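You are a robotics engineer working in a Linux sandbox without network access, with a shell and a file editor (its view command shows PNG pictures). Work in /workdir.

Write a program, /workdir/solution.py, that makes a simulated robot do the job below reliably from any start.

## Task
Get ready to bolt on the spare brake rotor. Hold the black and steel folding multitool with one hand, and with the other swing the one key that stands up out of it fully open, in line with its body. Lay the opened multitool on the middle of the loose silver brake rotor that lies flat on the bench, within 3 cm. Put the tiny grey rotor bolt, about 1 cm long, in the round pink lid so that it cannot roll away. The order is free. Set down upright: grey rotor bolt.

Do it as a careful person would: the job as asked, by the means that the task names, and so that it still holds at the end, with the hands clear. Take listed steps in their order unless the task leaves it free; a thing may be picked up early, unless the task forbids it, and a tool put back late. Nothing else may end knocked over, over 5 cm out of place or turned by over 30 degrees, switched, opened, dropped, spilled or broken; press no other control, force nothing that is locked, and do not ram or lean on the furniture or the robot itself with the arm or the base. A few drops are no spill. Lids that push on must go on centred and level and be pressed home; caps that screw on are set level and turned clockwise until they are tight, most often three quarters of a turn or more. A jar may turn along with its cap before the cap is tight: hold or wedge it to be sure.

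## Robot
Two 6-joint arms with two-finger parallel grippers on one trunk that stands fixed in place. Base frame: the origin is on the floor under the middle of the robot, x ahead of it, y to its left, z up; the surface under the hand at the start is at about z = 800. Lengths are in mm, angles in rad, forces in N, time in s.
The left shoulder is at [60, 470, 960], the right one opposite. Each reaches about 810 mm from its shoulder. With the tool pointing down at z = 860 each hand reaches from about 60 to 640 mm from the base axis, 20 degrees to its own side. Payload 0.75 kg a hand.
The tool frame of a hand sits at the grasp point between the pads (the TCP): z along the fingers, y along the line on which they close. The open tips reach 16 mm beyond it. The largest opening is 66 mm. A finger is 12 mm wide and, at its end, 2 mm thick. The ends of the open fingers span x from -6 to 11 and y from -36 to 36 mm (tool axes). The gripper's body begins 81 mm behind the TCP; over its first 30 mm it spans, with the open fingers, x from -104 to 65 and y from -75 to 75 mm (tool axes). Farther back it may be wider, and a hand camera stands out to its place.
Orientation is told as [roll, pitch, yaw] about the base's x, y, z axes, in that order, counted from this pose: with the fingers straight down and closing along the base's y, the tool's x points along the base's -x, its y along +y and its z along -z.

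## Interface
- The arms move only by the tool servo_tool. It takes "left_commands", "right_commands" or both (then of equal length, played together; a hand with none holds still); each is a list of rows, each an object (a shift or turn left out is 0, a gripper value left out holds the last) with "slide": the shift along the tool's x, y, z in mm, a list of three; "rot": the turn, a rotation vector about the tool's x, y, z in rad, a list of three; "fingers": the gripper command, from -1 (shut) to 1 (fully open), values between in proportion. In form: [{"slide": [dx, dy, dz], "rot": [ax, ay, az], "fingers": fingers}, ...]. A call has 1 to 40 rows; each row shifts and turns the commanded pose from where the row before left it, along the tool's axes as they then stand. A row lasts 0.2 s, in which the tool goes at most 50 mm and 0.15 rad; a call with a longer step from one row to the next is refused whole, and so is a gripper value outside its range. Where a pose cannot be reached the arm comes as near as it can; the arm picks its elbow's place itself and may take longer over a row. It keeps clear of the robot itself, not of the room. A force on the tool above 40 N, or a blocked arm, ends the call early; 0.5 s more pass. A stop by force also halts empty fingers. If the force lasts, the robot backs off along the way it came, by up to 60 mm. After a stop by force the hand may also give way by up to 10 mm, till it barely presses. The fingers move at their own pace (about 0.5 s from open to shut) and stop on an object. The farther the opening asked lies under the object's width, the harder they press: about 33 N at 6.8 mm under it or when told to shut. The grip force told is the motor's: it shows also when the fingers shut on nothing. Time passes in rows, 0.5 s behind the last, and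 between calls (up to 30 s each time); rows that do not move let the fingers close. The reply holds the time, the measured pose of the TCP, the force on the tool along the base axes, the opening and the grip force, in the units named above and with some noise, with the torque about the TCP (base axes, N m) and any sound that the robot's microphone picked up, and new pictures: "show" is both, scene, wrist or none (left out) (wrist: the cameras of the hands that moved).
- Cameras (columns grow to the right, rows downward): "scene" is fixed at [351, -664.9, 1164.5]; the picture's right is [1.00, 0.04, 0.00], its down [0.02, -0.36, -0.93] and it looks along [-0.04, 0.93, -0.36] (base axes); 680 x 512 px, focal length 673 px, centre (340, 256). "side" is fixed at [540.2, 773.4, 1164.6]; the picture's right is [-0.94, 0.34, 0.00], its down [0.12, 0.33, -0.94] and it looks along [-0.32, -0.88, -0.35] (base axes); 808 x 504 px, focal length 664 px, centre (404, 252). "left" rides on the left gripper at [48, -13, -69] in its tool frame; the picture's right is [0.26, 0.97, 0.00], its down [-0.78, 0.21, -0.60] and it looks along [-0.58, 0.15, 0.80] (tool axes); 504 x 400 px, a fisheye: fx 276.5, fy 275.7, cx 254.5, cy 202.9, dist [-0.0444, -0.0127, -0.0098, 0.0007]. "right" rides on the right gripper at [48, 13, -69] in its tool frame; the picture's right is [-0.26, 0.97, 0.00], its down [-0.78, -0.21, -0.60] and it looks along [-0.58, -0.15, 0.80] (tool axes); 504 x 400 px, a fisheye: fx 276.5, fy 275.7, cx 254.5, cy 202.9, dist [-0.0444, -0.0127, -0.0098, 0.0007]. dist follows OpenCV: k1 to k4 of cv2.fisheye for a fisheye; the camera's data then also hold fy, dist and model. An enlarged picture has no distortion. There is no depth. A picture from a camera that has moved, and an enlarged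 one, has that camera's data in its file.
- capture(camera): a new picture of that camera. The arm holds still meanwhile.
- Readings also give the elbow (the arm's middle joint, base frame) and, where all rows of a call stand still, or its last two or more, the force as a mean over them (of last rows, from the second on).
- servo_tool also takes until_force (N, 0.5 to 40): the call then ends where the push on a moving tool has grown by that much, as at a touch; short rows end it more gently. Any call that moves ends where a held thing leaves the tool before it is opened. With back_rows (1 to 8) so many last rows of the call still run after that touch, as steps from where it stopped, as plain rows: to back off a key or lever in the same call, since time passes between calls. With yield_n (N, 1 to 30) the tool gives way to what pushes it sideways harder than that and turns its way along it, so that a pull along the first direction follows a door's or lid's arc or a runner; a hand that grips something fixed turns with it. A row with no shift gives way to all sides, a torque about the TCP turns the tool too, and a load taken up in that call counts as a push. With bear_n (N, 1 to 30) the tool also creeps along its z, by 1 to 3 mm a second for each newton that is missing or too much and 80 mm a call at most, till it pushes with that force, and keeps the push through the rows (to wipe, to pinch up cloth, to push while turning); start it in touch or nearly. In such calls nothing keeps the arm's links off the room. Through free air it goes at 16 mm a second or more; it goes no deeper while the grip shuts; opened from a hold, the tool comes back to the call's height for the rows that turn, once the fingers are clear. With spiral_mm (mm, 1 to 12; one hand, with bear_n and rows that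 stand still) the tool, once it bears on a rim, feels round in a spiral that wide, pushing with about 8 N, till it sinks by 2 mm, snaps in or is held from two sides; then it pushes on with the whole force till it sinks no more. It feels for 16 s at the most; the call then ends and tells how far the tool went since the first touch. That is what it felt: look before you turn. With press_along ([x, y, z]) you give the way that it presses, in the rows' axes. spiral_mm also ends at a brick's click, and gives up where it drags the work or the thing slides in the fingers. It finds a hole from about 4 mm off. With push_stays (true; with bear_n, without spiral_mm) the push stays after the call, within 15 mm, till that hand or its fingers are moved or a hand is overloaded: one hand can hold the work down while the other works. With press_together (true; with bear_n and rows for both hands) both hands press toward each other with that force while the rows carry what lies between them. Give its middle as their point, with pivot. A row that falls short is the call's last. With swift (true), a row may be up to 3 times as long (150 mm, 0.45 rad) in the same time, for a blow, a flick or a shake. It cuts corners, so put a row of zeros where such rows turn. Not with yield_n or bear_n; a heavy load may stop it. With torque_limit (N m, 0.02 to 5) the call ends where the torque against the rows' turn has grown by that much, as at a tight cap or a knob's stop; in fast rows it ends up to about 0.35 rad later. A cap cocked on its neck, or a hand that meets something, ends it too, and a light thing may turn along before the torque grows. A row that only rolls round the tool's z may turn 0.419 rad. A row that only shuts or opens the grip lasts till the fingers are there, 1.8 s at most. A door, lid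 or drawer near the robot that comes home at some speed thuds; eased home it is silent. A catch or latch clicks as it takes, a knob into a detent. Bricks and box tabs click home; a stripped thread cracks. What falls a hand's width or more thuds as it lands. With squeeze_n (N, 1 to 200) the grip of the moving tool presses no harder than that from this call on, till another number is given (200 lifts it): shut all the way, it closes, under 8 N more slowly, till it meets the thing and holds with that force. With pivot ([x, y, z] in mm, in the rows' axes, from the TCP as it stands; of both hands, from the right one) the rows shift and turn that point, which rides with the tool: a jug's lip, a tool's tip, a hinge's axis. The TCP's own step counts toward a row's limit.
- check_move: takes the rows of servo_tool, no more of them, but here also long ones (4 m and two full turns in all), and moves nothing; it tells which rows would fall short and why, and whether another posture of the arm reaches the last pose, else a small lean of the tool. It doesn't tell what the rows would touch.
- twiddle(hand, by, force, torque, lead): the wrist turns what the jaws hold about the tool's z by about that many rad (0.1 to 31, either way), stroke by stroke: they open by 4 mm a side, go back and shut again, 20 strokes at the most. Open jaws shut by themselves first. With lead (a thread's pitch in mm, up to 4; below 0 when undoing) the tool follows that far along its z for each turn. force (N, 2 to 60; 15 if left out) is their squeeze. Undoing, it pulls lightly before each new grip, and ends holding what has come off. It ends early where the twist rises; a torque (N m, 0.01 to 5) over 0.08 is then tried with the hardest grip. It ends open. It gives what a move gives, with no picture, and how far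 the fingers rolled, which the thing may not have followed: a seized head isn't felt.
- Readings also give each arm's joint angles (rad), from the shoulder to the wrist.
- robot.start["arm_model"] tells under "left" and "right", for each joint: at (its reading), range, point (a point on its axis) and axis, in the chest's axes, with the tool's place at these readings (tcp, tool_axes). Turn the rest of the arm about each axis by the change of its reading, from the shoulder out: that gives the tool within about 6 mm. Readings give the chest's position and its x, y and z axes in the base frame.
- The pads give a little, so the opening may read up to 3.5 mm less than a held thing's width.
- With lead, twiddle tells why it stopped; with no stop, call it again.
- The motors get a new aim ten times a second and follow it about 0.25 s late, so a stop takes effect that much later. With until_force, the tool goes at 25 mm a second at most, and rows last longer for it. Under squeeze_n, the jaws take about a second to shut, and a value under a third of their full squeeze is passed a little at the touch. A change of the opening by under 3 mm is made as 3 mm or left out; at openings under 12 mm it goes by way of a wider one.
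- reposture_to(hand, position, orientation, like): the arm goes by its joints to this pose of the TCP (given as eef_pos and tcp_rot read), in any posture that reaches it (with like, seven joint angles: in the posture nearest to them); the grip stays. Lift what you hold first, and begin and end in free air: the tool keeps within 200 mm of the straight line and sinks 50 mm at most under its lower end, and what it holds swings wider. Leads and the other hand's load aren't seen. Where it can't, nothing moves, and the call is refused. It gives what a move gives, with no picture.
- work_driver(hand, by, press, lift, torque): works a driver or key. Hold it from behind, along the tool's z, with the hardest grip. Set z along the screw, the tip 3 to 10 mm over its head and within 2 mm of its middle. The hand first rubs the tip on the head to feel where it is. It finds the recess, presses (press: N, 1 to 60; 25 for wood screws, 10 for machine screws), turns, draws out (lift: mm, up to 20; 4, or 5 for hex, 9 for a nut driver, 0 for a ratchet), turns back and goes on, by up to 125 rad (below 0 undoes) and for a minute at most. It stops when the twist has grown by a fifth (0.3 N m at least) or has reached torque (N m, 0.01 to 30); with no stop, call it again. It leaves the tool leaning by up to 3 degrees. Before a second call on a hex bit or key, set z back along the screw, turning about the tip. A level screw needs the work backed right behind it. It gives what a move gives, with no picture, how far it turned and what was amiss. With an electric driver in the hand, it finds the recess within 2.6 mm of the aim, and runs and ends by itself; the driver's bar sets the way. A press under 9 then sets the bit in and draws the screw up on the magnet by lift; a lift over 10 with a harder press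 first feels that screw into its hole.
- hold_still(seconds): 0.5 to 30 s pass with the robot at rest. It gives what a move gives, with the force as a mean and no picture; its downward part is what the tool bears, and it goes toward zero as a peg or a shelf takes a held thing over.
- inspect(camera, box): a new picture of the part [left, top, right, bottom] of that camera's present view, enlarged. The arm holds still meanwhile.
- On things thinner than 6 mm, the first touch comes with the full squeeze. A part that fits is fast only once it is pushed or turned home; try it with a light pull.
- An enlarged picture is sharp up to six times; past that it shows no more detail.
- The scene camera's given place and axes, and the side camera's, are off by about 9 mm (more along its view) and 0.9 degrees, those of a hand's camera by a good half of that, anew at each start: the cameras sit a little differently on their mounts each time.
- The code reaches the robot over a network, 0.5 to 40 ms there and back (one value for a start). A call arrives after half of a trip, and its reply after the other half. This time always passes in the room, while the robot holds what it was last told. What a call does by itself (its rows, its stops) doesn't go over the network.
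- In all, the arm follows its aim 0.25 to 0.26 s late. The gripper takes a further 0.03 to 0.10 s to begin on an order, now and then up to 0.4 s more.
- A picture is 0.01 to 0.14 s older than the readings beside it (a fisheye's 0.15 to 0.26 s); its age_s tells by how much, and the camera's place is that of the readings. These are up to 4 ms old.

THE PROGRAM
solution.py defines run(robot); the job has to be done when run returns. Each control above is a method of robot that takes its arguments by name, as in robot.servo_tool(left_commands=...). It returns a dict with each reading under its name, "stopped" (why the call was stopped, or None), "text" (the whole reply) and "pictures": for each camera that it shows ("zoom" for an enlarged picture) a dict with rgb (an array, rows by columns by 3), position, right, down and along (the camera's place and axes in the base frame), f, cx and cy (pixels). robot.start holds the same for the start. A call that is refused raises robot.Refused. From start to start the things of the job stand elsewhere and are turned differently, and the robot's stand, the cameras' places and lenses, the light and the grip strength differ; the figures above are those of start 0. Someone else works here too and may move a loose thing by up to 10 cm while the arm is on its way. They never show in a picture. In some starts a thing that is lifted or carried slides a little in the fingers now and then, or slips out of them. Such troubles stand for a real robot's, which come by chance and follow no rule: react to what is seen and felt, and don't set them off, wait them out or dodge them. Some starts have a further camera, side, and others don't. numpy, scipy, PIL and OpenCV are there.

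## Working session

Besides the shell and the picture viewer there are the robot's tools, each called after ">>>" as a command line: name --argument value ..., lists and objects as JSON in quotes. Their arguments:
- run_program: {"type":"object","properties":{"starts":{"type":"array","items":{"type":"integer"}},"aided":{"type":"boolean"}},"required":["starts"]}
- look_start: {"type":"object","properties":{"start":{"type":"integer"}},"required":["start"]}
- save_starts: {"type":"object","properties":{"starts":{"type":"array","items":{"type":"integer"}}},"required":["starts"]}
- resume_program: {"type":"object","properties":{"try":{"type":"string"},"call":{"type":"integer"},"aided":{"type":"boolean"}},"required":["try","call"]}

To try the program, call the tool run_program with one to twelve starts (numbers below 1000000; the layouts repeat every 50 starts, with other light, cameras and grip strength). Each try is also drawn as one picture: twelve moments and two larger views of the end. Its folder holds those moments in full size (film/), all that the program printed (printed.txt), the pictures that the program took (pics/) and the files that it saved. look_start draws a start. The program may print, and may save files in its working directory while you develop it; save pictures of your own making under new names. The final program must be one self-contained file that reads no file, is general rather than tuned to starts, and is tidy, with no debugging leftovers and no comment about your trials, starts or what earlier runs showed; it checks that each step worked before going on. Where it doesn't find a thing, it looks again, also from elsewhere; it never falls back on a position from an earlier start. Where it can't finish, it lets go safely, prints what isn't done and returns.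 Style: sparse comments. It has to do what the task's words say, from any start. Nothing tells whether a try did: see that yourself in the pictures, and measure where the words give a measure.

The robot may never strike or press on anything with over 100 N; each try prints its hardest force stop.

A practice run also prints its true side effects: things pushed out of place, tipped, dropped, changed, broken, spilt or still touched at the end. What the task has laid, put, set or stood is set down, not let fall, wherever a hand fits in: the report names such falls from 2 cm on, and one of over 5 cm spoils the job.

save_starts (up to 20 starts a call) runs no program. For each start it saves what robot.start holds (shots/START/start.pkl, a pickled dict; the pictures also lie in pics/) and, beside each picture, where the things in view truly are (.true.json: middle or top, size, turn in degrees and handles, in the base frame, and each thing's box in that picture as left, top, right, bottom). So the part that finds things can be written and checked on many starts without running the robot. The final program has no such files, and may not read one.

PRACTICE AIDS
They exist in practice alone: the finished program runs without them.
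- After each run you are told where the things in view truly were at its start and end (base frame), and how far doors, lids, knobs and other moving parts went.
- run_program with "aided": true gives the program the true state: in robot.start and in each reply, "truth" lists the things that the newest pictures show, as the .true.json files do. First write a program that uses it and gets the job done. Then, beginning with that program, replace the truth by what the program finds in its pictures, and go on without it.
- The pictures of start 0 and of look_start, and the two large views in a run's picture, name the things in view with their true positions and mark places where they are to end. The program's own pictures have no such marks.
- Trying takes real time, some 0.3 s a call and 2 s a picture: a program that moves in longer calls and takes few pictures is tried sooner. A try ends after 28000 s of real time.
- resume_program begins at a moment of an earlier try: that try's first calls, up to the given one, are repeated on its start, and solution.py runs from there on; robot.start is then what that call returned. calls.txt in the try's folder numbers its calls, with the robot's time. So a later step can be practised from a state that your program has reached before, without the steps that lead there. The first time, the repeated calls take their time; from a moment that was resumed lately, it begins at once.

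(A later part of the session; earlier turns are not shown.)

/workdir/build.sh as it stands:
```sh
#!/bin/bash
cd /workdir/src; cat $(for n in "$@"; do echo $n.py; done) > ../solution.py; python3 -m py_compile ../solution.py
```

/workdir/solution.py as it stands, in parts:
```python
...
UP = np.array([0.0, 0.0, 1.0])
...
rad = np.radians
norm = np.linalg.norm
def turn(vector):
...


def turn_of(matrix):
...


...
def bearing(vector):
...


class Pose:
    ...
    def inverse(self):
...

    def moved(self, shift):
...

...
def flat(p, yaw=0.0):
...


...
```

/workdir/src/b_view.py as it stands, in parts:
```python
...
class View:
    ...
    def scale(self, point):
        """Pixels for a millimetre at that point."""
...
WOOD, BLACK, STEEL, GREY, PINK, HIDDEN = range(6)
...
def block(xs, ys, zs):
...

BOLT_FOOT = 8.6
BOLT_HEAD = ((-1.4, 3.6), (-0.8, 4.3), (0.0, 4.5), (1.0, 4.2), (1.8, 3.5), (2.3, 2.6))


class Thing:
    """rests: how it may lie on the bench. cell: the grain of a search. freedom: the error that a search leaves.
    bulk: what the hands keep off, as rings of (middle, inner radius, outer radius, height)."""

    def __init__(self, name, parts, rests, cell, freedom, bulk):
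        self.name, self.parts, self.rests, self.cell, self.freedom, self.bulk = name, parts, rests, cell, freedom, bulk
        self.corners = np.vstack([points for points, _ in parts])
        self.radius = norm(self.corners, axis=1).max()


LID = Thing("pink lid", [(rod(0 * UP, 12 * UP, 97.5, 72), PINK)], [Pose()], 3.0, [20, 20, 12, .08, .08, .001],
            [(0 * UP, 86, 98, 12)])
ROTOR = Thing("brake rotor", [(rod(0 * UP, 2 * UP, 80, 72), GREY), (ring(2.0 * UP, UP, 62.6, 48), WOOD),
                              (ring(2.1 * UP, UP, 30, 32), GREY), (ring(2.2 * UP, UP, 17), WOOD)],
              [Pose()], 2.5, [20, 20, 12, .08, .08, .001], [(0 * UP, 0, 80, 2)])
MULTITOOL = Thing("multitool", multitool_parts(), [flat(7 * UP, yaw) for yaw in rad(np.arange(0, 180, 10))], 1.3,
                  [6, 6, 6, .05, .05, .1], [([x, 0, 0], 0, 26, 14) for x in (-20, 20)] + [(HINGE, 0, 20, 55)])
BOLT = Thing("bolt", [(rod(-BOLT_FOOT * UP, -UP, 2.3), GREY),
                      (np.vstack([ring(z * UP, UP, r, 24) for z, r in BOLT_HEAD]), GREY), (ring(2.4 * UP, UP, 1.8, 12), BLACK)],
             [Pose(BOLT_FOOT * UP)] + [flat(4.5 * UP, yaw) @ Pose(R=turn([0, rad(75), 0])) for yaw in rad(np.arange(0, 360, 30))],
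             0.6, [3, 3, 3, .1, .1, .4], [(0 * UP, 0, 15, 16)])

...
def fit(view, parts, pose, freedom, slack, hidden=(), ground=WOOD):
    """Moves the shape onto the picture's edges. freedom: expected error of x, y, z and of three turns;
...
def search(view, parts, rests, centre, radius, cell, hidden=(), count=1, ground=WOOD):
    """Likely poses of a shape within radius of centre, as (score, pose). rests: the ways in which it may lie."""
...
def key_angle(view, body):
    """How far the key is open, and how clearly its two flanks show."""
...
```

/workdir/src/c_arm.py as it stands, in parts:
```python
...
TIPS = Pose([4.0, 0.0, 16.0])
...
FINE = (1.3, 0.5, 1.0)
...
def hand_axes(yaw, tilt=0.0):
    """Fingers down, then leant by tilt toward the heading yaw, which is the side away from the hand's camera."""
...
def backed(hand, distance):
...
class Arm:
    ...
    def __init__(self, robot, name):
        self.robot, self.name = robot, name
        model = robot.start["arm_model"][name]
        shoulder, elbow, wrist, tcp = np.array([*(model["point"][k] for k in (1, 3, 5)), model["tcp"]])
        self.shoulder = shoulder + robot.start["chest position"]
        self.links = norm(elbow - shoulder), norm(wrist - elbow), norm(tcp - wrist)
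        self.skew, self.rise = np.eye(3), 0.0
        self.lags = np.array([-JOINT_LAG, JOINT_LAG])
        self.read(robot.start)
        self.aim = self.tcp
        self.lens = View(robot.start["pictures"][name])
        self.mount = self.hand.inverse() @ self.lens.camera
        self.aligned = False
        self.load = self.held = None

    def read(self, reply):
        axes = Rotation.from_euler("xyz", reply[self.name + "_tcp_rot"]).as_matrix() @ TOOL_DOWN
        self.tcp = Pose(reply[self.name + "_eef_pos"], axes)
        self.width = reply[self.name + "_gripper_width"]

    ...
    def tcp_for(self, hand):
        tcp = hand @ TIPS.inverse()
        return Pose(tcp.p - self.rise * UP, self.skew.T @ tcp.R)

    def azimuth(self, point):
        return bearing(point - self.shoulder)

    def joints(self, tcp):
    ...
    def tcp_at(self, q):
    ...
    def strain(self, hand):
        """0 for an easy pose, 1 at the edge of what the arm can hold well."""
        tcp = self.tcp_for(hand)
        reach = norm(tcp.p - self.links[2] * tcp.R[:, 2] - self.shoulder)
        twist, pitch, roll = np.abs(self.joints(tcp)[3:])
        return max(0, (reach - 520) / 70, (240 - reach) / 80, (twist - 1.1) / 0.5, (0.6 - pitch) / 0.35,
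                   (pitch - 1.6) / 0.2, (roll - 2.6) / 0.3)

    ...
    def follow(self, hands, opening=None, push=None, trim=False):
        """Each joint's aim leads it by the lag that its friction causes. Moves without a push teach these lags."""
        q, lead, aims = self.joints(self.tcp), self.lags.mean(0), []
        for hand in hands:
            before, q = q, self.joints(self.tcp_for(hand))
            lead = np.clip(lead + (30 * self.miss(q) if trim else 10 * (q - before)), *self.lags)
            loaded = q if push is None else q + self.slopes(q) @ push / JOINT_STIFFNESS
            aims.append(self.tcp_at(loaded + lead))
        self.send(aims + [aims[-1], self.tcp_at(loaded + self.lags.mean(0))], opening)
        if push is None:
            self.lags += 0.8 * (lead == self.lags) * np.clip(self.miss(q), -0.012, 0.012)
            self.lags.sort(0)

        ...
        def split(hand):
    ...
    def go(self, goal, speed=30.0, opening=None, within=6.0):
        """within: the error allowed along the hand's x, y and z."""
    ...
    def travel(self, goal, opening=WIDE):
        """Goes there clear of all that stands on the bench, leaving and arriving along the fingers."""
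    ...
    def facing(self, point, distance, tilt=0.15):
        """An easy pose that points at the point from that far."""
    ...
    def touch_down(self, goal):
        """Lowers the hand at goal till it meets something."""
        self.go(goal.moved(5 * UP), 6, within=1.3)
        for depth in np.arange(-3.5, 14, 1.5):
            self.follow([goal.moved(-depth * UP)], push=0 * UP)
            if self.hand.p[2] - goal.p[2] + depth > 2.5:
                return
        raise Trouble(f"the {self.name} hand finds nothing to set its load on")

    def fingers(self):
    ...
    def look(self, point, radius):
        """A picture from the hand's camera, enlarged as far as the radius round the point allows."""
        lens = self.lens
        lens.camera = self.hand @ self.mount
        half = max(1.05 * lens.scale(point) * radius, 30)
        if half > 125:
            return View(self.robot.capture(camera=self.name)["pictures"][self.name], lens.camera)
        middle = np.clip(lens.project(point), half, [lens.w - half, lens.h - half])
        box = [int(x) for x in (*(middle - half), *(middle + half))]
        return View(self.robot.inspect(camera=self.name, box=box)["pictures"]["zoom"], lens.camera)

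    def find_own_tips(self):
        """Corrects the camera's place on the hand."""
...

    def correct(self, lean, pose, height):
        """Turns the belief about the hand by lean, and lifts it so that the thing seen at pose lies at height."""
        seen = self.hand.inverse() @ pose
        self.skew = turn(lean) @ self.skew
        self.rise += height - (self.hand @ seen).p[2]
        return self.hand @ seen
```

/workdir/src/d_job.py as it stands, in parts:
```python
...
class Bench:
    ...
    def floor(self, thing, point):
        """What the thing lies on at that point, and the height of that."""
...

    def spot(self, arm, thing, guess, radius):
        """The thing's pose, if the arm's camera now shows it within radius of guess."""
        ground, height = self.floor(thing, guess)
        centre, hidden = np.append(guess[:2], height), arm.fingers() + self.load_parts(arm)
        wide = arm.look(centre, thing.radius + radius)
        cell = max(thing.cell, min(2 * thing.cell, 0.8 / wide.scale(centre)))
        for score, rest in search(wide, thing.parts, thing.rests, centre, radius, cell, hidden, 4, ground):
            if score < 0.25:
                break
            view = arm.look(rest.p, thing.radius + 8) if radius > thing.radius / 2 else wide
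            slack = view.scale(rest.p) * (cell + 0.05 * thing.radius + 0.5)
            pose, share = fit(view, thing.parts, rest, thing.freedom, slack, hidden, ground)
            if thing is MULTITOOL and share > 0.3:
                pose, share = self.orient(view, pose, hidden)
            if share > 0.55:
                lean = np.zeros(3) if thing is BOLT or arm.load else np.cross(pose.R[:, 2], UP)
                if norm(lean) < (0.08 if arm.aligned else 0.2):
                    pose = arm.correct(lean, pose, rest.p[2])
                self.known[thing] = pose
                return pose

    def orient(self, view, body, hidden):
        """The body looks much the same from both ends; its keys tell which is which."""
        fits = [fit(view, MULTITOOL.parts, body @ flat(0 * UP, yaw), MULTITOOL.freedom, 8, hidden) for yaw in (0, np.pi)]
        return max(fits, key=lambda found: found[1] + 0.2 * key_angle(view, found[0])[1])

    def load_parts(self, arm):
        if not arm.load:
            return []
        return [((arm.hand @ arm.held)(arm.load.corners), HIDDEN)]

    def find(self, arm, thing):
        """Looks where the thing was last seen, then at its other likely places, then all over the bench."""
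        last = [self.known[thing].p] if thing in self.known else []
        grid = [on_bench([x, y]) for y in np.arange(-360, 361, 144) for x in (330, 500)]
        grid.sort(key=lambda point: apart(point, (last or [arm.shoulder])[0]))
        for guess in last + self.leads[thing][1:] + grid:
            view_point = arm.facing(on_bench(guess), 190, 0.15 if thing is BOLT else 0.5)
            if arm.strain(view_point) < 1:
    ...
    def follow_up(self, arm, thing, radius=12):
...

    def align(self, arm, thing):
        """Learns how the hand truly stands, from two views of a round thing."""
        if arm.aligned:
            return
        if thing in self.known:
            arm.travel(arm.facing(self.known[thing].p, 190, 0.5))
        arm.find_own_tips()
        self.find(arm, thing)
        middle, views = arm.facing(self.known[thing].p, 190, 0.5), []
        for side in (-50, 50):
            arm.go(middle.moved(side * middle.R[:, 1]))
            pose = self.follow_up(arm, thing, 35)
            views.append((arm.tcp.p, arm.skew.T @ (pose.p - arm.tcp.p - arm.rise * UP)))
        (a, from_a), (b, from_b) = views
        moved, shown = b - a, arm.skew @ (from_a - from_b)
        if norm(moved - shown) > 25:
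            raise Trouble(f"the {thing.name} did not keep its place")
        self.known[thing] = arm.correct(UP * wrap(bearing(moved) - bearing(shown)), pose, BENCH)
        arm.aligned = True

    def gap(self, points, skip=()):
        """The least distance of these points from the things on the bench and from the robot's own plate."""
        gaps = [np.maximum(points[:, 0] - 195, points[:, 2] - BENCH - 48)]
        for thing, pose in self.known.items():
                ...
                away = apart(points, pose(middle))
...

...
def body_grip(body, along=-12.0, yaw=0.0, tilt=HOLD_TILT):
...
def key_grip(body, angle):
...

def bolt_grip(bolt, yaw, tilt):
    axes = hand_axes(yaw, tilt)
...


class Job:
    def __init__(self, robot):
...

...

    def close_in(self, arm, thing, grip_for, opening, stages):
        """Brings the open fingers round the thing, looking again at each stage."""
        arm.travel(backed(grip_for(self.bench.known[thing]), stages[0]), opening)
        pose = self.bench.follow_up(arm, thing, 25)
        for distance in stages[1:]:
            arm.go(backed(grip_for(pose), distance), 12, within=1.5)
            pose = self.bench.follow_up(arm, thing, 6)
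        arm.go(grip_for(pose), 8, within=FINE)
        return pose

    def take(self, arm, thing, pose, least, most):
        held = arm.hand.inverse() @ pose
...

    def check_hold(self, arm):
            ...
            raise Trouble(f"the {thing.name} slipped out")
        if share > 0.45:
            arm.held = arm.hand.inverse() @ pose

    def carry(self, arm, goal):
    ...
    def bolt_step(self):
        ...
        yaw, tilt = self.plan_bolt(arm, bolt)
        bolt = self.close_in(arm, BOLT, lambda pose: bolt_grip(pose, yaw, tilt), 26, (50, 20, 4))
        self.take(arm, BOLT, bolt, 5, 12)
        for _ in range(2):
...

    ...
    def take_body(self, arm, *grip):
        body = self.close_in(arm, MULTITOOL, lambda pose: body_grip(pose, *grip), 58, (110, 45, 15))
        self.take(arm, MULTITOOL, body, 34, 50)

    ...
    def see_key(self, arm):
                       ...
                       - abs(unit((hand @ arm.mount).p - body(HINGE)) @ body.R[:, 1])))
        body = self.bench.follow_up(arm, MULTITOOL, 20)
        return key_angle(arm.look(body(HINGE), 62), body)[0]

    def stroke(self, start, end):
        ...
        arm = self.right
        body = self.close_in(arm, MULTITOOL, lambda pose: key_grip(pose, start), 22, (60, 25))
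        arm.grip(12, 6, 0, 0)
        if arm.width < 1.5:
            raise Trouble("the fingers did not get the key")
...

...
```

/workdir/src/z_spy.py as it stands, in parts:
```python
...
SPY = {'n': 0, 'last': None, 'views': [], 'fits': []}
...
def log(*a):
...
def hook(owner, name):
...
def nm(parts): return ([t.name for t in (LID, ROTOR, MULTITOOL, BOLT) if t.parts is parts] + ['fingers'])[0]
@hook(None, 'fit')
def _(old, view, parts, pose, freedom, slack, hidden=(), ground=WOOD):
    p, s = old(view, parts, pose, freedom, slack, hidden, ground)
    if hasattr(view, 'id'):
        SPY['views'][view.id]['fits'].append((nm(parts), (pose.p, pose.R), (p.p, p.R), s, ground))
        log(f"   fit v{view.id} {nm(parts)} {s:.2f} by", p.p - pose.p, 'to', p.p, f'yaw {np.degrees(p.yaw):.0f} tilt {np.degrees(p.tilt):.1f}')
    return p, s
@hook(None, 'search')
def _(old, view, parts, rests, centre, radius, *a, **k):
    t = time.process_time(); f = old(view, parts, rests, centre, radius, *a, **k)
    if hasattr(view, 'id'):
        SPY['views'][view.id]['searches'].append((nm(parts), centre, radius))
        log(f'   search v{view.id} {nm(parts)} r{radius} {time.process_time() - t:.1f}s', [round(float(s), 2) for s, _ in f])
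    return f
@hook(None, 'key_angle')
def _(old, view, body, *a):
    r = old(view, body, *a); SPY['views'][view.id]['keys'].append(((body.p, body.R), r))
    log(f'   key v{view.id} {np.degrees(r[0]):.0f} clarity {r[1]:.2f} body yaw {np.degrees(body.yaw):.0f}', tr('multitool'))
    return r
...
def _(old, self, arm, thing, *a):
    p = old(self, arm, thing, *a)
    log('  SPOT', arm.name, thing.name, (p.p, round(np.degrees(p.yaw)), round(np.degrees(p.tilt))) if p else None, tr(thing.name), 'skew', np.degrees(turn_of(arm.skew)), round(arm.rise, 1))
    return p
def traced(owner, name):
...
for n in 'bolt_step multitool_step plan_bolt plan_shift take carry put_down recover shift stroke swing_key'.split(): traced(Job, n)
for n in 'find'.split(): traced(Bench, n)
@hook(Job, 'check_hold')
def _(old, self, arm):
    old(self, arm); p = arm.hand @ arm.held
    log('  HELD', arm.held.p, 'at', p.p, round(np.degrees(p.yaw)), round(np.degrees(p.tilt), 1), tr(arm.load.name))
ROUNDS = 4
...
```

```bash
cd /workdir && python3 - <<'E'
p='src/c_arm.py'; s=open(p).read()
def rep(a,b,n=1):
    global s
    assert a in s, a
    s=s.replace(a,b)
def between(a,b,new):
    global s
    i=s.index(a); j=s.index(b,i) if b else len(s)
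    s=s[:i]+new+s[j:]
rep("""        self.skew, self.rise = np.eye(3), 0.0
""","""        self.errors = np.zeros(10)  # of the six joints' readings, the camera's three angles and the hand's height
        self.doubt = np.diag(np.append(rad([1, 1, 1.3, 2, 2, 2, 0.5, 0.5, 0.5]), 1.0) ** 2)
""")
between("        self.width = reply[","    def azimuth",'''        self.q = self.joints(self.tcp)
        self.width = reply[self.name + "_gripper_width"]

    def hand_with(self, errors):
        return (self.tcp_at(self.q + errors[:6]) @ TIPS).moved(errors[9] * UP)

    def camera_with(self, errors):
        return self.hand_with(errors) @ Pose(R=turn(errors[6:9])) @ self.mount

    @property
    def hand(self):
        return self.hand_with(self.errors)

    @property
    def camera(self):
        return self.camera_with(self.errors)

''')
rep("        tcp = self.tcp_for(hand)\n","        tcp = hand @ TIPS.inverse()\n")
rep("q, lead, aims = self.joints(self.tcp), self.lags.mean(0), []","q, lead, aims = self.q, self.lags.mean(0), []")
rep("before, q = q, self.joints(self.tcp_for(hand))","before, q = q, self.joints(hand.moved(-self.errors[9] * UP) @ TIPS.inverse()) - self.errors[:6]")
rep("lens.camera = self.hand @ self.mount","lens.camera = self.camera")
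between("    def correct(self",None,'''    def learn(self, seen, height, wobble):
        """A Kalman step on the arm's errors, from a thing that lies level at that height, seen so by the camera."""
        def miss(errors):
            pose = self.camera_with(errors) @ seen
            return np.append(pose.R[:2, 2], pose.p[2] - height)

        self.doubt[9, 9] += 1.0
        now = miss(self.errors)
        slope = np.transpose([miss(self.errors + step) - now for step in np.eye(10) / 1e4]) * 1e4
        noise = np.array([wobble, wobble, norm(seen.p) / 200])
        weight = np.linalg.inv(slope @ self.doubt @ slope.T + np.diag(noise ** 2))
        if now @ weight @ now < 25:
            gain = self.doubt @ slope.T @ weight
            self.errors -= gain @ now
            self.doubt -= gain @ slope @ self.doubt

    def feel_floor(self, goal, height):
        """Learns how high the hand is, by a light touch of the open fingers on a surface at that height."""
        self.touch_down(goal)
        self.errors[9] += height - self.hand(block((-4.85, 4.85), (-self.width / 2, self.width / 2), (0,)))[:, 2].min()
''')
rep("self.go(goal.moved(5 * UP), 6, within=1.3)","self.go(goal.moved(6 * UP), 6, within=1.5)")
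rep("np.arange(-3.5, 14, 1.5)","np.arange(-4.5, 14, 1.5)")
open(p,'w').write(s)

p='src/b_view.py'; s=open(p).read()
between("class Thing:","LID = Thing",'''class Thing:
    """rests: how it may lie on the bench. cell: the grain of a search. freedom: the error that a search leaves.
    wobble: the error of its tilt as a picture tells it.
    bulk: what the hands keep off, as rings of (middle, inner radius, outer radius, height)."""

    def __init__(self, name, parts, rests, cell, freedom, wobble, bulk):
        self.name, self.parts, self.rests, self.cell = name, parts, rests, cell
        self.freedom, self.wobble, self.bulk = freedom, wobble, bulk
        self.corners = np.vstack([points for points, _ in parts])
        self.radius = norm(self.corners, axis=1).max()


''')
rep("3.0, [20, 20, 12, .08, .08, .001],\n","3.0, [20, 20, 12, .08, .08, .001], 0.025,\n")
rep("2.5, [20, 20, 12, .08, .08, .001], [","2.5, [20, 20, 12, .08, .08, .001], 0.01, [")
rep("[6, 6, 6, .05, .05, .1], [","[6, 6, 6, .05, .05, .1], 0.03, [")
rep("0.6, [3, 3, 3, .1, .1, .4], [","0.6, [3, 3, 3, .1, .1, .4], None, [")
rep("flat(4.5 * UP, yaw) @ Pose(R=turn([0, rad(75), 0]))","flat(BOLT_LYING * UP, yaw) @ Pose(R=turn([0, rad(74), 0]))")
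rep("BOLT_FOOT = 8.6\n","BOLT_FOOT, BOLT_LYING = 8.6, 4.7  # the height of its head's middle\n")
open(p,'w').write(s)

p='src/d_job.py'; s=open(p).read()
between("    def spot(","    def load_parts",'''    def spot(self, arm, thing, guess, radius):
        """The thing's pose, if the arm's camera now shows it within radius of guess."""
        ground, height = self.floor(thing, guess)
        centre, hidden = np.append(guess[:2], height), arm.fingers() + self.load_parts(arm)
        wide = arm.look(centre, thing.radius + radius)
        cell = max(thing.cell, min(2 * thing.cell, 0.8 / wide.scale(centre)))
        lifts = [0] if thing is BOLT else [0, -4, 4] if arm.aligned else [0, -7, 7, -14, 14]
        found = [(score, rest, lift) for lift in lifts
                 for score, rest in search(wide, thing.parts, thing.rests, centre + lift * UP, radius, cell, hidden, 4, ground)]
        for score, rest, lift in sorted(found, key=lambda f: -f[0])[:4]:
            if score < 0.25:
                break
            view = arm.look(rest.p, thing.radius + 8) if radius > thing.radius / 2 else wide
            slack = view.scale(rest.p) * (cell + 0.05 * thing.radius + 0.5)
            pose, share = self.settle(view, thing, rest, slack, hidden, ground)
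            if share > (0.35 if thing is BOLT and score > 0.65 else 0.55):
                self.known[thing] = self.laid(arm, thing, view.camera.inverse() @ pose, rest.moved(-lift * UP))
                return self.known[thing]

    def settle(self, view, thing, rest, slack, hidden, ground):
        """The best fit near rest. The multitool looks much the same from both ends; its keys tell which is which."""
        if thing is not MULTITOOL:
            return fit(view, thing.parts, rest, thing.freedom, slack, hidden, ground)
        ends = []
        for end in (0, np.pi):
            fits = [fit(view, thing.parts, rest @ flat(0 * UP, end + yaw), thing.freedom, slack, hidden) for yaw in (0, -0.07, 0.07)]
            ends.append(fit(view, thing.parts, max(fits, key=lambda f: f[1])[0], thing.freedom, 5, hidden))
        return max(ends, key=lambda f: f[1] + 0.2 * key_angle(view, f[0])[1])

    def laid(self, arm, thing, seen, rest):
        """The pose that the camera sees, put along its ray onto the bench."""
        if thing.wobble and not arm.load:
            arm.learn(seen, rest.p[2], thing.wobble)
        pose, eye = arm.camera @ seen, arm.camera.p
        yaw = bearing(pose.R[:, 2]) - rest.yaw if rest.tilt > 1 else pose.yaw - rest.yaw
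        return Pose(eye + (pose.p - eye) * (rest.p[2] - eye[2]) / (pose.p[2] - eye[2]), turn(yaw * UP) @ rest.R)

''')
between("    def align(","    def gap(",'''    def align(self, arm, thing):
        """Learns how the hand truly stands, from several views of a round thing."""
        if arm.aligned:
            return
        if thing in self.known:
            arm.travel(arm.facing(self.known[thing].p, 190, 0.5))
        arm.find_own_tips()
        point = self.find(arm, thing).p
        for aside, tilt in ((-1.0, 0.6), (0, 0.75), (1.0, 0.6)):
            views = [backed(Pose(point, hand_axes(arm.azimuth(point) + share * aside, tilt)), 165) for share in (1, 0.7, 0.4, 0)]
            arm.travel(min(views, key=lambda hand: max(arm.strain(hand), 0.7)))
            point = self.follow_up(arm, thing, 35).p
        arm.aligned = True

''')
between("def bolt_grip(","class Job",'''def bolt_grip(bolt, yaw, tilt, clearance=1.0):
    """The head between the fingers' ends, toward their lower corners, which stay that far over the floor."""
    lean = np.sin(tilt)
    height = BOLT_FOOT if bolt.tilt < 1 else BOLT_LYING
    depth = (height - clearance + 2.5 * lean ** 2 - 4.85 * abs(lean)) / np.cos(tilt)
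    return Pose(bolt.p, hand_axes(yaw, tilt)) @ Pose([-2.5 * lean, 0, depth if clearance == 0 else min(depth, 4.5)])


''')
between("    def close_in(","    def take(",'''    def close_in(self, arm, thing, grip_for, opening, stages):
        """Brings the open fingers near the thing, looking again at each stage."""
        arm.travel(backed(grip_for(self.bench.known[thing]), stages[0]), opening)
        pose = self.bench.follow_up(arm, thing, 30)
        for distance in stages[1:]:
            arm.go(backed(grip_for(pose), distance), 12, within=2.5)
            pose = self.bench.follow_up(arm, thing, 8)
        return pose

''')
rep("""        bolt = self.close_in(arm, BOLT, lambda pose: bolt_grip(pose, yaw, tilt), 26, (50, 20, 4))
""","""        bolt = self.close_in(arm, BOLT, lambda pose: bolt_grip(pose, yaw, tilt), 26, (50, 20))
        arm.feel_floor(bolt_grip(bolt, yaw, tilt, 0), bench.floor(BOLT, bolt.p)[1])
        bolt = bench.follow_up(arm, BOLT, 8)
        arm.go(bolt_grip(bolt, yaw, tilt), 8, within=FINE)
""")
rep("""        self.take(arm, MULTITOOL, body, 34, 50)""","""        arm.go(body_grip(body, *grip), 8, within=FINE)
        self.take(arm, MULTITOOL, body, 34, 50)""")
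rep("""22, (60, 25))
""","""22, (60, 25))
        arm.go(key_grip(body, start), 8, within=FINE)
""")
rep("""        if share > 0.45:
            arm.held = arm.hand.inverse() @ pose
""","""        change = (arm.hand @ arm.held).inverse() @ pose
        if share > 0.45 and (norm(change.p) > 3.5 or norm(turn_of(change.R)[:2 if thing is BOLT else 3]) > 2 * (thing.wobble or 0.09)):
            arm.held = arm.hand.inverse() @ pose
""")
rep("bench.follow_up(arm, MULTITOOL, 20)","bench.follow_up(arm, MULTITOOL, 30)")
open(p,'w').write(s)
p='src/z_spy.py'; s=open(p).read()
rep("'skew', np.degrees(turn_of(arm.skew)), round(arm.rise, 1))","'err', np.degrees(arm.errors[1:6]), round(arm.errors[9], 1), 'lag', np.round(arm.lags[:, :3].T.ravel() * 1000).astype(int))")
rep("""    r = old(view, body, *a); SPY['views'][view.id]['keys'].append(((body.p, body.R), r))
    log(f'   key""","""    r = old(view, body, *a); SPY['views'][view.id]['keys'].append(((body.p, body.R), r))
    if len(SPY['views'][view.id]['fits']) == 0: log(f'   key""")
between("@hook(None, 'fit')","@hook(None, 'search')",'''@hook(None, 'fit')
def _(old, view, parts, pose, freedom, slack, hidden=(), ground=WOOD):
    p, s = old(view, parts, pose, freedom, slack, hidden, ground)
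    if hasattr(view, 'id'):
        SPY['views'][view.id]['fits'].append((nm(parts), (pose.p, pose.R), (p.p, p.R), s, ground))
        SPY['fits'].append(round(float(s), 2))
    return p, s
@hook(Bench, 'settle')
def _(old, self, view, thing, rest, *a):
    SPY['fits'] = []
    p, s = old(self, view, thing, rest, *a)
    SPY['views'][view.id]['fits'].append((thing.name, (rest.p, rest.R), (p.p, p.R), s, a[-1]))
    log(f"   fit v{view.id} {thing.name} {s:.2f} by", p.p - rest.p, 'to', p.p, f'yaw {np.degrees(p.yaw):.0f} tilt {np.degrees(p.tilt):.1f}', SPY['fits'][:-1] and SPY['fits'])
    return p, s
''')
rep("""    old(self, arm); p = arm.hand @ arm.held
    log('  HELD',""","""    SPY['fits'] = []; old(self, arm); p = arm.hand @ arm.held
    f = SPY['views'][-1]['fits'][-1]; c = Pose(*f[1]).inverse() @ Pose(*f[2])
    log('  HELD', f"v{len(SPY['views']) - 1}", SPY['fits'], 'change', c.p, np.degrees(turn_of(c.R)),""")
rep("for n in 'find'.split(): traced(Bench, n)","for n in 'find'.split(): traced(Bench, n)\nfor n in 'feel_floor'.split(): traced(Arm, n)")
open(p,'w').write(s)
E
./build.sh a_geom b_view c_arm d_job z_spy; grep -n "skew\|rise\b\|tcp_for" solution.py
```

```text
265:    rise = profile[:, 2:] - profile[:, :-2]
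267:    best = np.argmax(np.minimum(rise[:, 1:-1], 0.8) * favour + 0.01 * rise[:, 1:-1], 1) + 1
268:    a, b, c = (rise[np.arange(len(best)), best + k] for k in (-1, 0, 1))
```

>>> run_program --starts '[13]' --aided true

```text
start 13: the program crashed; ended at 308 s after 204 calls; force stops 0; side effects: none; picture: runs/019_start13/film.png
truly, at the start (base frame, mm): folding multitool middle [455.0, 17.0, 807.0], turned -90.0 degrees; star key middle [463.0, -9.0, 821.0], turned to 70.0 degrees (shut 0.0, open 180.0); slotted brake rotor middle [426.0, 185.0, 801.0], turned -38.0 degrees; spare bolt middle [464.0, -95.0, 805.0], turned -66.0 degrees; pink lid top [316.0, -74.0, 802.0], turned -88.0 degrees; pink tub lid middle [316.0, -74.0, 806.0], turned -88.0 degrees; four millimetre key middle [447.0, 32.0, 807.0], turned to -0.0 degrees (shut 0.0, open 180.0); five millimetre key middle [458.0, 30.0, 807.0], turned to -0.0 degrees (shut 0.0, open 180.0); thinnest hex key middle [469.0, 39.0, 807.0], turned to -0.0 degrees (shut 0.0, open 180.0); three millimetre key middle [441.0, -2.0, 807.0], turned to -0.0 degrees (shut 0.0, open 180.0); cross-head key middle [452.0, -1.0, 807.0], turned to -0.0 degrees (shut 0.0, open 180.0)
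truly, at the end (base frame, mm): folding multitool middle [444.0, 8.0, 807.0], turned -91.0 degrees; star key middle [452.0, -28.0, 821.0], turned to 111.4 degrees (shut 0.0, open 180.0); slotted brake rotor middle [426.0, 185.0, 801.0], turned -38.0 degrees; spare bolt middle [307.0, -88.0, 807.0], turned -52.0 degrees; pink lid top [316.0, -75.0, 802.0], turned -88.0 degrees; three millimetre key middle [430.0, -11.0, 807.0], turned to -0.0 degrees (shut 0.0, open 180.0); cross-head key middle [441.0, -10.0, 807.0], turned to -0.0 degrees (shut 0.0, open 180.0); four millimetre key middle [436.0, 23.0, 807.0], turned to -0.0 degrees (shut 0.0, open 180.0); five millimetre key middle [447.0, 21.0, 807.0], turned to -0.0 degrees (shut 0.0, open 180.0); pink tub lid middle [316.0, -75.0, 806.0], turned -88.0 degrees; thinnest hex key middle [458.0, 29.0, 807.0], turned to -0.0 degrees (shut 0.0, open 180.0); pink rag middle [624.0, -424.0, 816.0], its own corners [[625.0, -274.0, 803.0], [603.0, -524.0, 803.0], [605.0, -567.0, 806.0], [737.0, -359.0, 808.0]], 38% lying open
truly, parts that move: star key turns from 0 (shut) to 180 (open) degrees: 70 at the start, 69.9 to 111.4 on the way, 111.4 at the end; four millimetre key turns from 0 (shut) to 180 (open) degrees: -0 at the start, -0 to -0 on the way, -0 at the end; five millimetre key turns from 0 (shut) to 180 (open) degrees: -0 at the start, -0 to -0 on the way, -0 at the end; thinnest hex key turns from 0 (shut) to 180 (open) degrees: -0 at the start, -0 to -0 on the way, -0 at the end; three millimetre key turns from 0 (shut) to 180 (open) degrees: -0 at the start, -0 to -0 on the way, -0 at the end; cross-head key turns from 0 (shut) to 180 (open) degrees: -0 at the start, -0 to -0 on the way, -0 at the end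; pliers handle turns from 0 (shut) to 32 (open) degrees: 0 at the start, 0 to 0 on the way, 0 at the end
on.py", line 1084, in new
    def new(*a, **k): return f(old, *a, **k)
                             ~^^^^^^^^^^^^^^
  File "solution.py", line 1162, in _
    try: old(Spy(robot))
         ~~~^^^^^^^^^^^^
  File "solution.py", line 1054, in run
    Job(robot).run()
    ~~~~~~~~~~~~~~^^
  File "solution.py", line 1044, in run
    results = {goal: self.persist(step) for goal, step in steps.items()}
                     ~~~~~~~~~~~~^^^^^^
  File "solution.py", line 1034, in persist
    if step():
       ~~~~^^
  File "solution.py", line 1084, in new
    def new(*a, **k): return f(old, *a, **k)
                             ~^^^^^^^^^^^^^^
  File "solution.py", line 1145, in _
    try: r = old(self, *a, **k)
             ~~~^^^^^^^^^^^^^^^
  File "solution.py", line 1016, in multitool_step
    return self.shift(body)
           ~~~~~~~~~~^^^^^^
  File "solution.py", line 1084, in new
    def new(*a, **k): return f(old, *a, **k)
                             ~^^^^^^^^^^^^^^
  File "solution.py", line 1145, in _
    try: r = old(self, *a, **k)
             ~~~^^^^^^^^^^^^^^^
  File "solution.py", line 943, in shift
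    arm, grip, place = self.plan_shift(body, self.work_place(body))
                       ~~~~~~~~~~~~~~~^^^^^^^^^^^^^^^^^^^^^^^^^^^^^
  File "solution.py", line 1084, in new
    def new(*a, **k): return f(old, *a, **k)
                             ~^^^^^^^^^^^^^^
  File "solution.py", line 1149, in _
    if name.startswith('plan') or name.endswith('_step'): log(' ->', name, [getattr(x, 'name', (x.p, round(np.degrees(x.yaw))) if isinstance(x, Pose) else np.round(x, 2)) for x in r] if isinstance(r, (tuple, list)) else r)
                                                                                                                                                           ~~~~~~~~^^^^^^
    return _wrapfunc(a, 'round', decimals=decimals, out=out)
    return _wrapit(obj, method, *args, **kwds)
    result = getattr(arr, method)(*args, **kwds)
TypeError: unsupported operand type(s) for *: 'Arm' and 'float'
```

```bash
cd /workdir && sed -i "s/getattr(x, 'name', (x.p, round(np.degrees(x.yaw))) if isinstance(x, Pose) else np.round(x, 2))/x.name if hasattr(x, 'name') else (x.p, round(np.degrees(x.yaw))) if isinstance(x, Pose) else np.round(x, 2).tolist()/" src/z_spy.py; cat > lg.sh <<'E'
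#!/bin/bash
# lg.sh RUN[_startS]: compact log
f=$(ls /workdir/runs/$(printf %03d ${1%%_*})_start${2:-*}/log.txt)
cat $f | sed 's/array//g; s/np.float64//g; s/  */ /g; s/\[ /[/g; s/\.0\b//g' | cut -c1-200
E
./lg.sh 19 | grep -v "^ search" | awk '/MULTITOOL_STEP/{f=1} f' | head -120
```

```text
MULTITOOL_STEP #66 t80
 #67 r t85 n17 at [279.6 -409.3 1002. ] err [0.4 -0.4 -2. ] F [-4 0 -3] w 65.9
 #68 l t88 n13 at [345.9 258.3 966.2] err [0.2 0.4 0.5] F [5 -2 -1] w 65.9
FIND #69 t88 left brake rotor
 #70 l t89 n4 at [345.1 258.9 966.2] err [1.1 0.4 -0. ] F [1 2 -4] w 65.9
 fit v26 brake rotor 0.74 by [-0.8 -0.7 2.6] to [422.9 198.1 788.6] yaw 0 tilt 4.2 []
 SPOT left brake rotor (([434.6, 179.8, 800. ]), 1, 0) true [426, 185, 801] yaw -38 tilt 0 err [0.1 -0.1 -1.6 -2.7 -0.8] -0.3 lag [-5 5 -17 9 -8 1]
 #72 l t93 n16 at [442.7 273.7 935. ] err [1.5 -0.3 0.4] F [-11 2 -4] w 65.9
 fit v27 brake rotor 0.82 by [0.5 6.3 6.3] to [432.7 181.1 799.3] yaw 0 tilt 0.8 []
 SPOT left brake rotor (([434.1, 178.4, 800. ]), 0, 0) true [426, 185, 801] yaw -38 tilt 0 err [-0. -0.2 -2.1 -2.9 -0.1] -0.4 lag [-5 3 -16 9 -10 1]
 #74 l t97 n15 at [346.9 246.2 922. ] err [-2.3 -0.2 0.5] F [3 -2 -2] w 65.9
 fit v28 brake rotor 0.86 by [-1.2 0.7 0.5] to [435.4 176.7 800.5] yaw -0 tilt 0.5 []
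 SPOT left brake rotor (([435.2, 176.4, 800. ]), 0, 0) true [426, 185, 801] yaw -38 tilt 0 err [-0.1 -0.3 -2.2 -2.8 -0.2] -0.5 lag [-4 3 -16 12 -10 6]
 #76 l t100 n15 at [347.2 144.8 935.1] err [0.9 -0.8 0.7] F [1 -5 2] w 65.9
 fit v29 brake rotor 0.86 by [-5.5 -3.7 6.6] to [432.3 175.1 799.6] yaw 0 tilt 0.3 []
 SPOT left brake rotor (([432.5, 175.6, 800. ]), 0, 0) true [426, 185, 801] yaw -38 tilt 0 err [-0.1 -0.3 -2.2 -2.7 -0.2] -0.3 lag [-4 3 -12 12 -8 6]
FIND #77 t100 left multitool
 #78 l t104 n17 at [387. 102.4 965.5] err [2.1 -0.2 0.3] F [-3 4 -1] w 65.9
 fit v31 multitool 0.69 by [-1. 1.8 -1.4] to [459.6 8.9 805.6] yaw -91 tilt 0.5 [0.65, 0.64, 0.64, 0.65, 0.69, 0.69, 0.68, 0.69]
 SPOT left multitool (([459. , 9.4, 807. ]), -91, 0) true [455, 17, 807] yaw -90 tilt 0 key 70 err [0. -0.2 -2.2 -2.8 -0.2] 0.2 lag [-4 3 -14 12 -12 6]
 #81 l t108 n13 at [390.1 -15.7 888.7] err [0.5 0.5 1.3] F [-1 5 0] w 65.9
 #82 l t110 n4 at [392. -17.2 886.9] err [0.2 -0.9 0.6] F [4 -10 2] w 65.9
 fit v33 multitool 0.88 by [0.5 1.2 0.8] to [458.2 8. 807.8] yaw -91 tilt 0.4 [0.77, 0.78, 0.78, 0.77, 0.88, 0.88, 0.88, 0.88]
 SPOT left multitool (([458.4, 7.8, 807. ]), -91, 0) true [455, 17, 807] yaw -90 tilt 0 key 70 err [-0.1 -0.3 -2.2 -2.8 -0.2] 0.1 lag [-4 3 -9 12 -9 6]
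 key v34 70 clarity 0.93 body yaw -91 true [455, 17, 807] yaw -90 tilt 0 key 70
 #86 l t116 n25 at [278.8 408.7 1000.8] err [1.2 -0.2 -0.8] F [-1 1 -2] w 65.9
FIND #86 t116 left brake rotor
 #87 l t119 n13 at [360.3 230.9 970.1] err [-1.7 -1.4 -2.9] F [-2 2 0] w 65.9
 fit v35 brake rotor 0.74 by [-0.4 1.2 1.9] to [434.6 176.8 801.9] yaw -0 tilt 0.1 []
 SPOT left brake rotor (([434.4, 177.2, 800. ]), 0, 0) true [426, 185, 801] yaw -38 tilt 0 err [0.1 -0.1 -2.2 -2.8 -0.2] -1.1 lag [-2 5 -16 6 -11 6]
 #89 l t123 n14 at [459.4 92. 889. ] err [1. -0.2 0.5] F [-5 3 0] w 57.9
 #90 l t124 n4 at [460.7 90.2 888.3] err [0.1 1.1 0.6] F [-6 3 0] w 57.9
 fit v37 multitool 0.77 by [-0.4 5.3 3.1] to [459.4 7.9 806.1] yaw -91 tilt 0.1 [0.59, 0.59, 0.6, 0.59, 0.77, 0.77, 0.77, 0.77]
 SPOT left multitool (([459.1, 8.1, 807. ]), -91, 0) true [455, 17, 807] yaw -90 tilt 0 key 70 err [0.1 -0. -2.2 -2.8 -0.2] -0.7 lag [-2 4 -12 6 -8 6]
 #93 l t128 n11 at [458.9 49.2 838.1] err [0.7 -0.6 0.5] F [-1 1 2] w 57.9
 fit v38 multitool 0.70 by [0.9 0.2 -0.1] to [458.7 8.3 806.9] yaw -91 tilt 0.4 [0.58, 0.58, 0.59, 0.58, 0.7, 0.7, 0.7, 0.7]
 SPOT left multitool (([458.6, 8.3, 807. ]), -91, 0) true [455, 17, 807] yaw -90 tilt 0 key 70 err [0.2 0. -2.2 -2.8 -0.2] -0.6 lag [-2 4 -11 6 -9 6]
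 #95 l t130 n7 at [458.6 30. 815.5] err [0.3 -0.2 0.3] F [4 -2 2] w 57.9
 fit v39 multitool 0.74 by [0.8 -0.1 -0.3] to [458.2 8.2 806.7] yaw -91 tilt 0.3 [0.69, 0.69, 0.69, 0.69, 0.75, 0.75, 0.75, 0.74]
 SPOT left multitool (([458.2, 8.4, 807. ]), -91, 0) true [455, 17, 807] yaw -90 tilt 0 key 70 err [0.2 0. -2.2 -2.8 -0.2] -0.4 lag [-2 4 -11 6 -9 6]
 #97 l t133 n6 at [458.2 19.2 804.3] err [-0.8 -0.1 0.9] F [3 -2 3] w 57.9
TAKE #97 t133 left multitool [458.2 8.4 807. ] 
 #98 l t136 n7 at [457.8 19.2 804.2] err [-0.7 -0.4 1. ] F [5 -4 3] w 38.2
SWING_KEY #98 t136
 push 12
 #99 l t137 n5 at [457.8 19.6 804.3] err [0.2 -0.1 -0.3] F [-2 -2 11] w 38.2
 #100 r t142 n23 at [389.7 -29.2 889.3] err [-0.1 0.5 1.1] F [1 2 3] w 65.9
 #101 r t144 n4 at [390.9 -28.4 887.1] err [0.4 1.2 0.1] F [-1 -5 1] w 65.9
 fit v41 multitool 0.69 by [-1. -0.5 -0.5] to [461. 15.7 806.5] yaw -90 tilt 0.5 [0.57, 0.57, 0.57, 0.57, 0.69, 0.69, 0.69, 0.69]
 SPOT right multitool (([461. , 15.4, 807. ]), -90, 0) true [454, 17, 807] yaw -90 tilt 0 key 70 err [-0.4 -0.2 -1.5 -1.2 1.7] 0.7 lag [-3 1 -10 8 -10 6]
 key v42 70 clarity 0.98 body yaw -90 true [454, 17, 807] yaw -90 tilt 0 key 70
STROKE #104 t144 1.22 2.36
 #105 r t149 n21 at [468.7 -38.3 889.4] err [0.2 0.7 0.6] F [-14 -9 -1] w 22.1
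 #106 r t150 n4 at [469.7 -37.3 888.3] err [0.1 -0.3 0.2] F [-6 -3 1] w 22.1
 fit v44 multitool 0.64 by [0.4 -1.2 -0.5] to [462.7 14.2 806.5] yaw -90 tilt 0.7 [0.52, 0.52, 0.52, 0.52, 0.64, 0.64, 0.64, 0.64]
 SPOT right multitool (([462.6, 14.1, 807. ]), -90, 0) true [454, 17, 807] yaw -90 tilt 0 key 70 err [-0.3 -0.1 -1.5 -1.2 1.6] 0.9 lag [-4 1 -9 8 -10 6]
 #109 r t153 n8 at [470.8 -15.5 861.7] err [-0.6 -0.1 0.5] F [-2 -3 0] w 22.1
 fit v45 multitool 0.64 by [0.1 0.9 -0.8] to [462.7 13.7 806.2] yaw -90 tilt 0.6 [0.48, 0.48, 0.49, 0.5, 0.63, 0.64, 0.63, 0.64]
 SPOT right multitool (([462.7, 13.4, 807. ]), -90, 0) true [454, 17, 807] yaw -90 tilt 0 key 70 err [-0.3 -0.1 -1.5 -1.3 1.6] 1.3 lag [-4 0 -7 8 -8 6]
 #111 r t156 n8 at [470.5 -0.7 843.6] err [-0.9 0.3 -0.6] F [6 4 3] w 22.1
 #112 r t158 n4 at [470. -1.1 843. ] err [-0.2 0.8 -0.5] F [-10 -8 0] w 3.4
 push 6
 #113 r t159 n5 at [468.9 -2.4 842.9] err [-3.1 1.9 4.5] F [15 18 1] w 3.4
 push 8.2
 #114 r t161 n5 at [465.4 -7.1 843. ] err [-4.5 5.4 6.4] F [10 19 0] w 3.4
 push 11.2
 #115 r t162 n5 at [465.3 -8. 843.4] err [-4. 5.5 5.5] F [9 20 1] w 3.4
 push 13.8
 #116 r t164 n5 at [465.3 -16.5 844.7] err [-4.1 5.5 3. ] F [8 19 5] w 3.4
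 push 15.9
 #117 r t165 n5 at [465.4 -25.8 843.4] err [-2.4 5.4 1. ] F [-7 8 7] w 3.4
 push 16.9
 TEXT ['stopped in row 4 (right hand): the held thing left the tool; the commanded pose is now the measured one']
 #118 r t167 n5 at [474.3 -50.6 827.1] err [20.3 -3.6 -0.6] F [5 3 1] w 0
TROUBLE the right arm stopped in row 4 (right hand): the held thing left the tool; the commanded pose is now the measured one
RECOVER #118 t167
 #119 r t169 n4 at [474.3 -50.6 827.1] err [20.3 -3.6 -0.6] F [1 1 -1] w 16
 #120 r t171 n7 at [473.8 -100.9 881.9] err [5.9 0.7 5.6] F [0 1 -6] w 16
 #121 r t176 n23 at [275.7 -406.8 1003.1] err [4.3 2.1 -3.1] F [0 2 1] w 65.9
 #122 l t178 n4 at [453.7 15.1 804.3] err [-3.3 -4.1 2.7] F [4 -3 0] w 54.6
 #123 l t180 n9 at [454.2 81.2 897.6] err [-9.5 -1.1 -2. ] F [6 -3 -3] w 54.6
 #124 l t185 n24 at [276. 407.5 998.7] err [4. -1.4 1.3] F [-1 1 -5] w 65.4
MULTITOOL_STEP #124 t185
FIND #124 t185 left multitool
 #125 l t190 n20 at [397.5 77.2 985.3] err [-9. -0.8 -16.2] F [-7 6 -2] w 65.4
 #126 l t191 n3 at [399.8 79.8 979.8] err [-5.9 2.6 -11.7] F [1 1 2] w 65.4
 #127 l t192 n3 at [396.7 76.5 976.5] err [-4.7 -1.9 -8.6] F [-3 2 -1] w 65.4
 #128 l t193 n3 at [399.7 78.9 970.4] err [-1.9 1.9 -3.1] F [-1 2 1] w 65.4
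 fit v47 multitool 0.69 by [-1.3 1.3 -0. ] to [455. 3.6 807. ] yaw -91 tilt 1.4 [0.57, 0.56, 0.57, 0.57, 0.69, 0.69, 0.68, 0.69]
 SPOT left multitool (([454.9, 3.5, 807. ]), -91, 0) true [450, 12, 807] yaw -90 tilt 0 key 94.7 err [0.2 0. -2.2 -2.8 -0.2] -0.3 lag [4 13 -43 -9 -5 12]
 #131 l t197 n13 at [388.5 -22.8 893.6] err [-4.9 -1.3 -0.4] F [2 -4 1] w 65.4
 #132 l t198 n4 at [389.9 -22.3 893.6] err [-5.8 -0.7 -2.9] F [-1 0 3] w 65.4
 #133 l t200 n3 at [387.1 -22.9 887.7] err [0.2 -1.5 -0.5] F [0 -4 0] w 65.4
 fit v49 multitool 0.87 by [0.1 -0.8 0.4] to [452.4 4. 807.4] yaw -91 tilt 0.5 [0.76, 0.77, 0.76, 0.76, 0.87, 0.87, 0.87, 0.87]
 SPOT left multitool (([452.5, 4.1, 807. ]), -91, 0) true [450, 12, 807] yaw -90 tilt 0 key 94.7 err [0.2 0. -2.2 -2.8 -0.2] -0.5 lag [3 11 -41 -9 4 20]
 key v50 94 clarity 0.86 body yaw -91 true [450, 12, 807] yaw -90 tilt 0 key 94.7
 #137 l t206 n25 at [276.2 408.6 995.3] err [3.8 -0.3 4.7] F [-1 2 -2] w 65.4
FIND #137 t206 left brake rotor
 #138 l t209 n13 at [361.4 231. 968.8] err [-1.4 -2.5 -1.6] F [5 -6 4] w 65.4
 fit v51 brake rotor 0.75 by [-3.8 1. 4.8] to [433. 178.2 800.8] yaw 0 tilt 0.2 []
 SPOT left brake rotor (([433. , 178.3, 800. ]), 0, 0) true [426, 185, 801] yaw -38 tilt 0 err [0.2 0.1 -2.2 -2.9 -0.2] -1 lag [8 15 -44 -8 -5 20]
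 #140 l t213 n15 at [455.4 85.6 892.3] err [-3.2 1. -0.3] F [7 -4 0] w 57.4
 #141 l t214 n4 at [453.2 86.1 888.3] err [-0.2 -1.3 0.9] F [-6 2 -3] w 57.4
 fit v53 multitool 0.73 by [0.2 6.1 3.7] to [454. 3.6 806.7] yaw -91 tilt 0.6 [0.57, 0.58, 0.57, 0.58, 0.73, 0.73, 0.73, 0.73]
 SPOT left multitool (([454. , 3.7, 807. ]), -91, 0) true [450, 12, 807] yaw -90 tilt 0 key 94.7 err [0.2 0.1 -2.2 -2.9 -0.2] -0.8 lag [10 17 -44 -8 1 19]
 #144 l t217 n11 at [455.4 42.9 841. ] err [-2.6 0.8 -0.5] F [0 -1 -2] w 57.4
 #145 l t218 n3 at [455. 44.3 840. ] err [-1. 0.4 -0.6] F [-3 2 -1] w 57.4
 fit v54 multitool 0.75 by [0.4 0.3 0. ] to [453.1 4. 807. ] yaw -91 tilt 0.4 [0.6, 0.6, 0.61, 0.6, 0.75, 0.75, 0.75, 0.75]
 SPOT left multitool (([453.1, 4. , 807. ]), -91, 0) true [450, 12, 807] yaw -90 tilt 0 key 94.7 err [0.2 0.1 -2.2 -2.9 -0.2] -0.9 lag [11 17 -44 -8 6 20]
 #147 l t221 n7 at [455.2 25.8 815.6] err [0.4 1.8 0.2] F [-2 2 0] w 57.4
 fit v55 multitool 0.76 by [0.1 1.1 -0. ] to [453.2 3.8 807. ] yaw -91 tilt 0.3 [0.67, 0.68, 0.67, 0.67, 0.75, 0.76, 0.76, 0.76]
 SPOT left multitool (([453.2, 3.8, 807. ]), -91, 0) true [450, 12, 807] yaw -90 tilt 0 key 94.7 err [0.2 0.1 -2.2 -2.9 -0.2] -0.8 lag [9 17 -41 -8 10 20]
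 #149 l t223 n6 at [454.2 16.4 804.9] err [0.2 0.8 -0.7] F [-5 4 0] w 57.4
 #150 l t224 n2 at [454.3 16.3 805.1] err [-0. 0.9 -0.8] F [0 1 1] w 57.4
 #151 l t225 n2 at [454.2 15.7 805.4] err [-0.7 0.8 -0.6] F [5 -4 0] w 57.4
 #152 l t226 n2 at [453.4 16.2 804.4] err [0.4 0. -0.2] F [10 -6 -1] w 57.4
TAKE #152 t226 left multitool [453.2 3.8 807. ] 
 #153 l t229 n7 at [452.7 15.9 803.9] err [0.4 -0.7 0.4] F [6 -4 0] w 38.4
SWING_KEY #153 t229
 push 12
```

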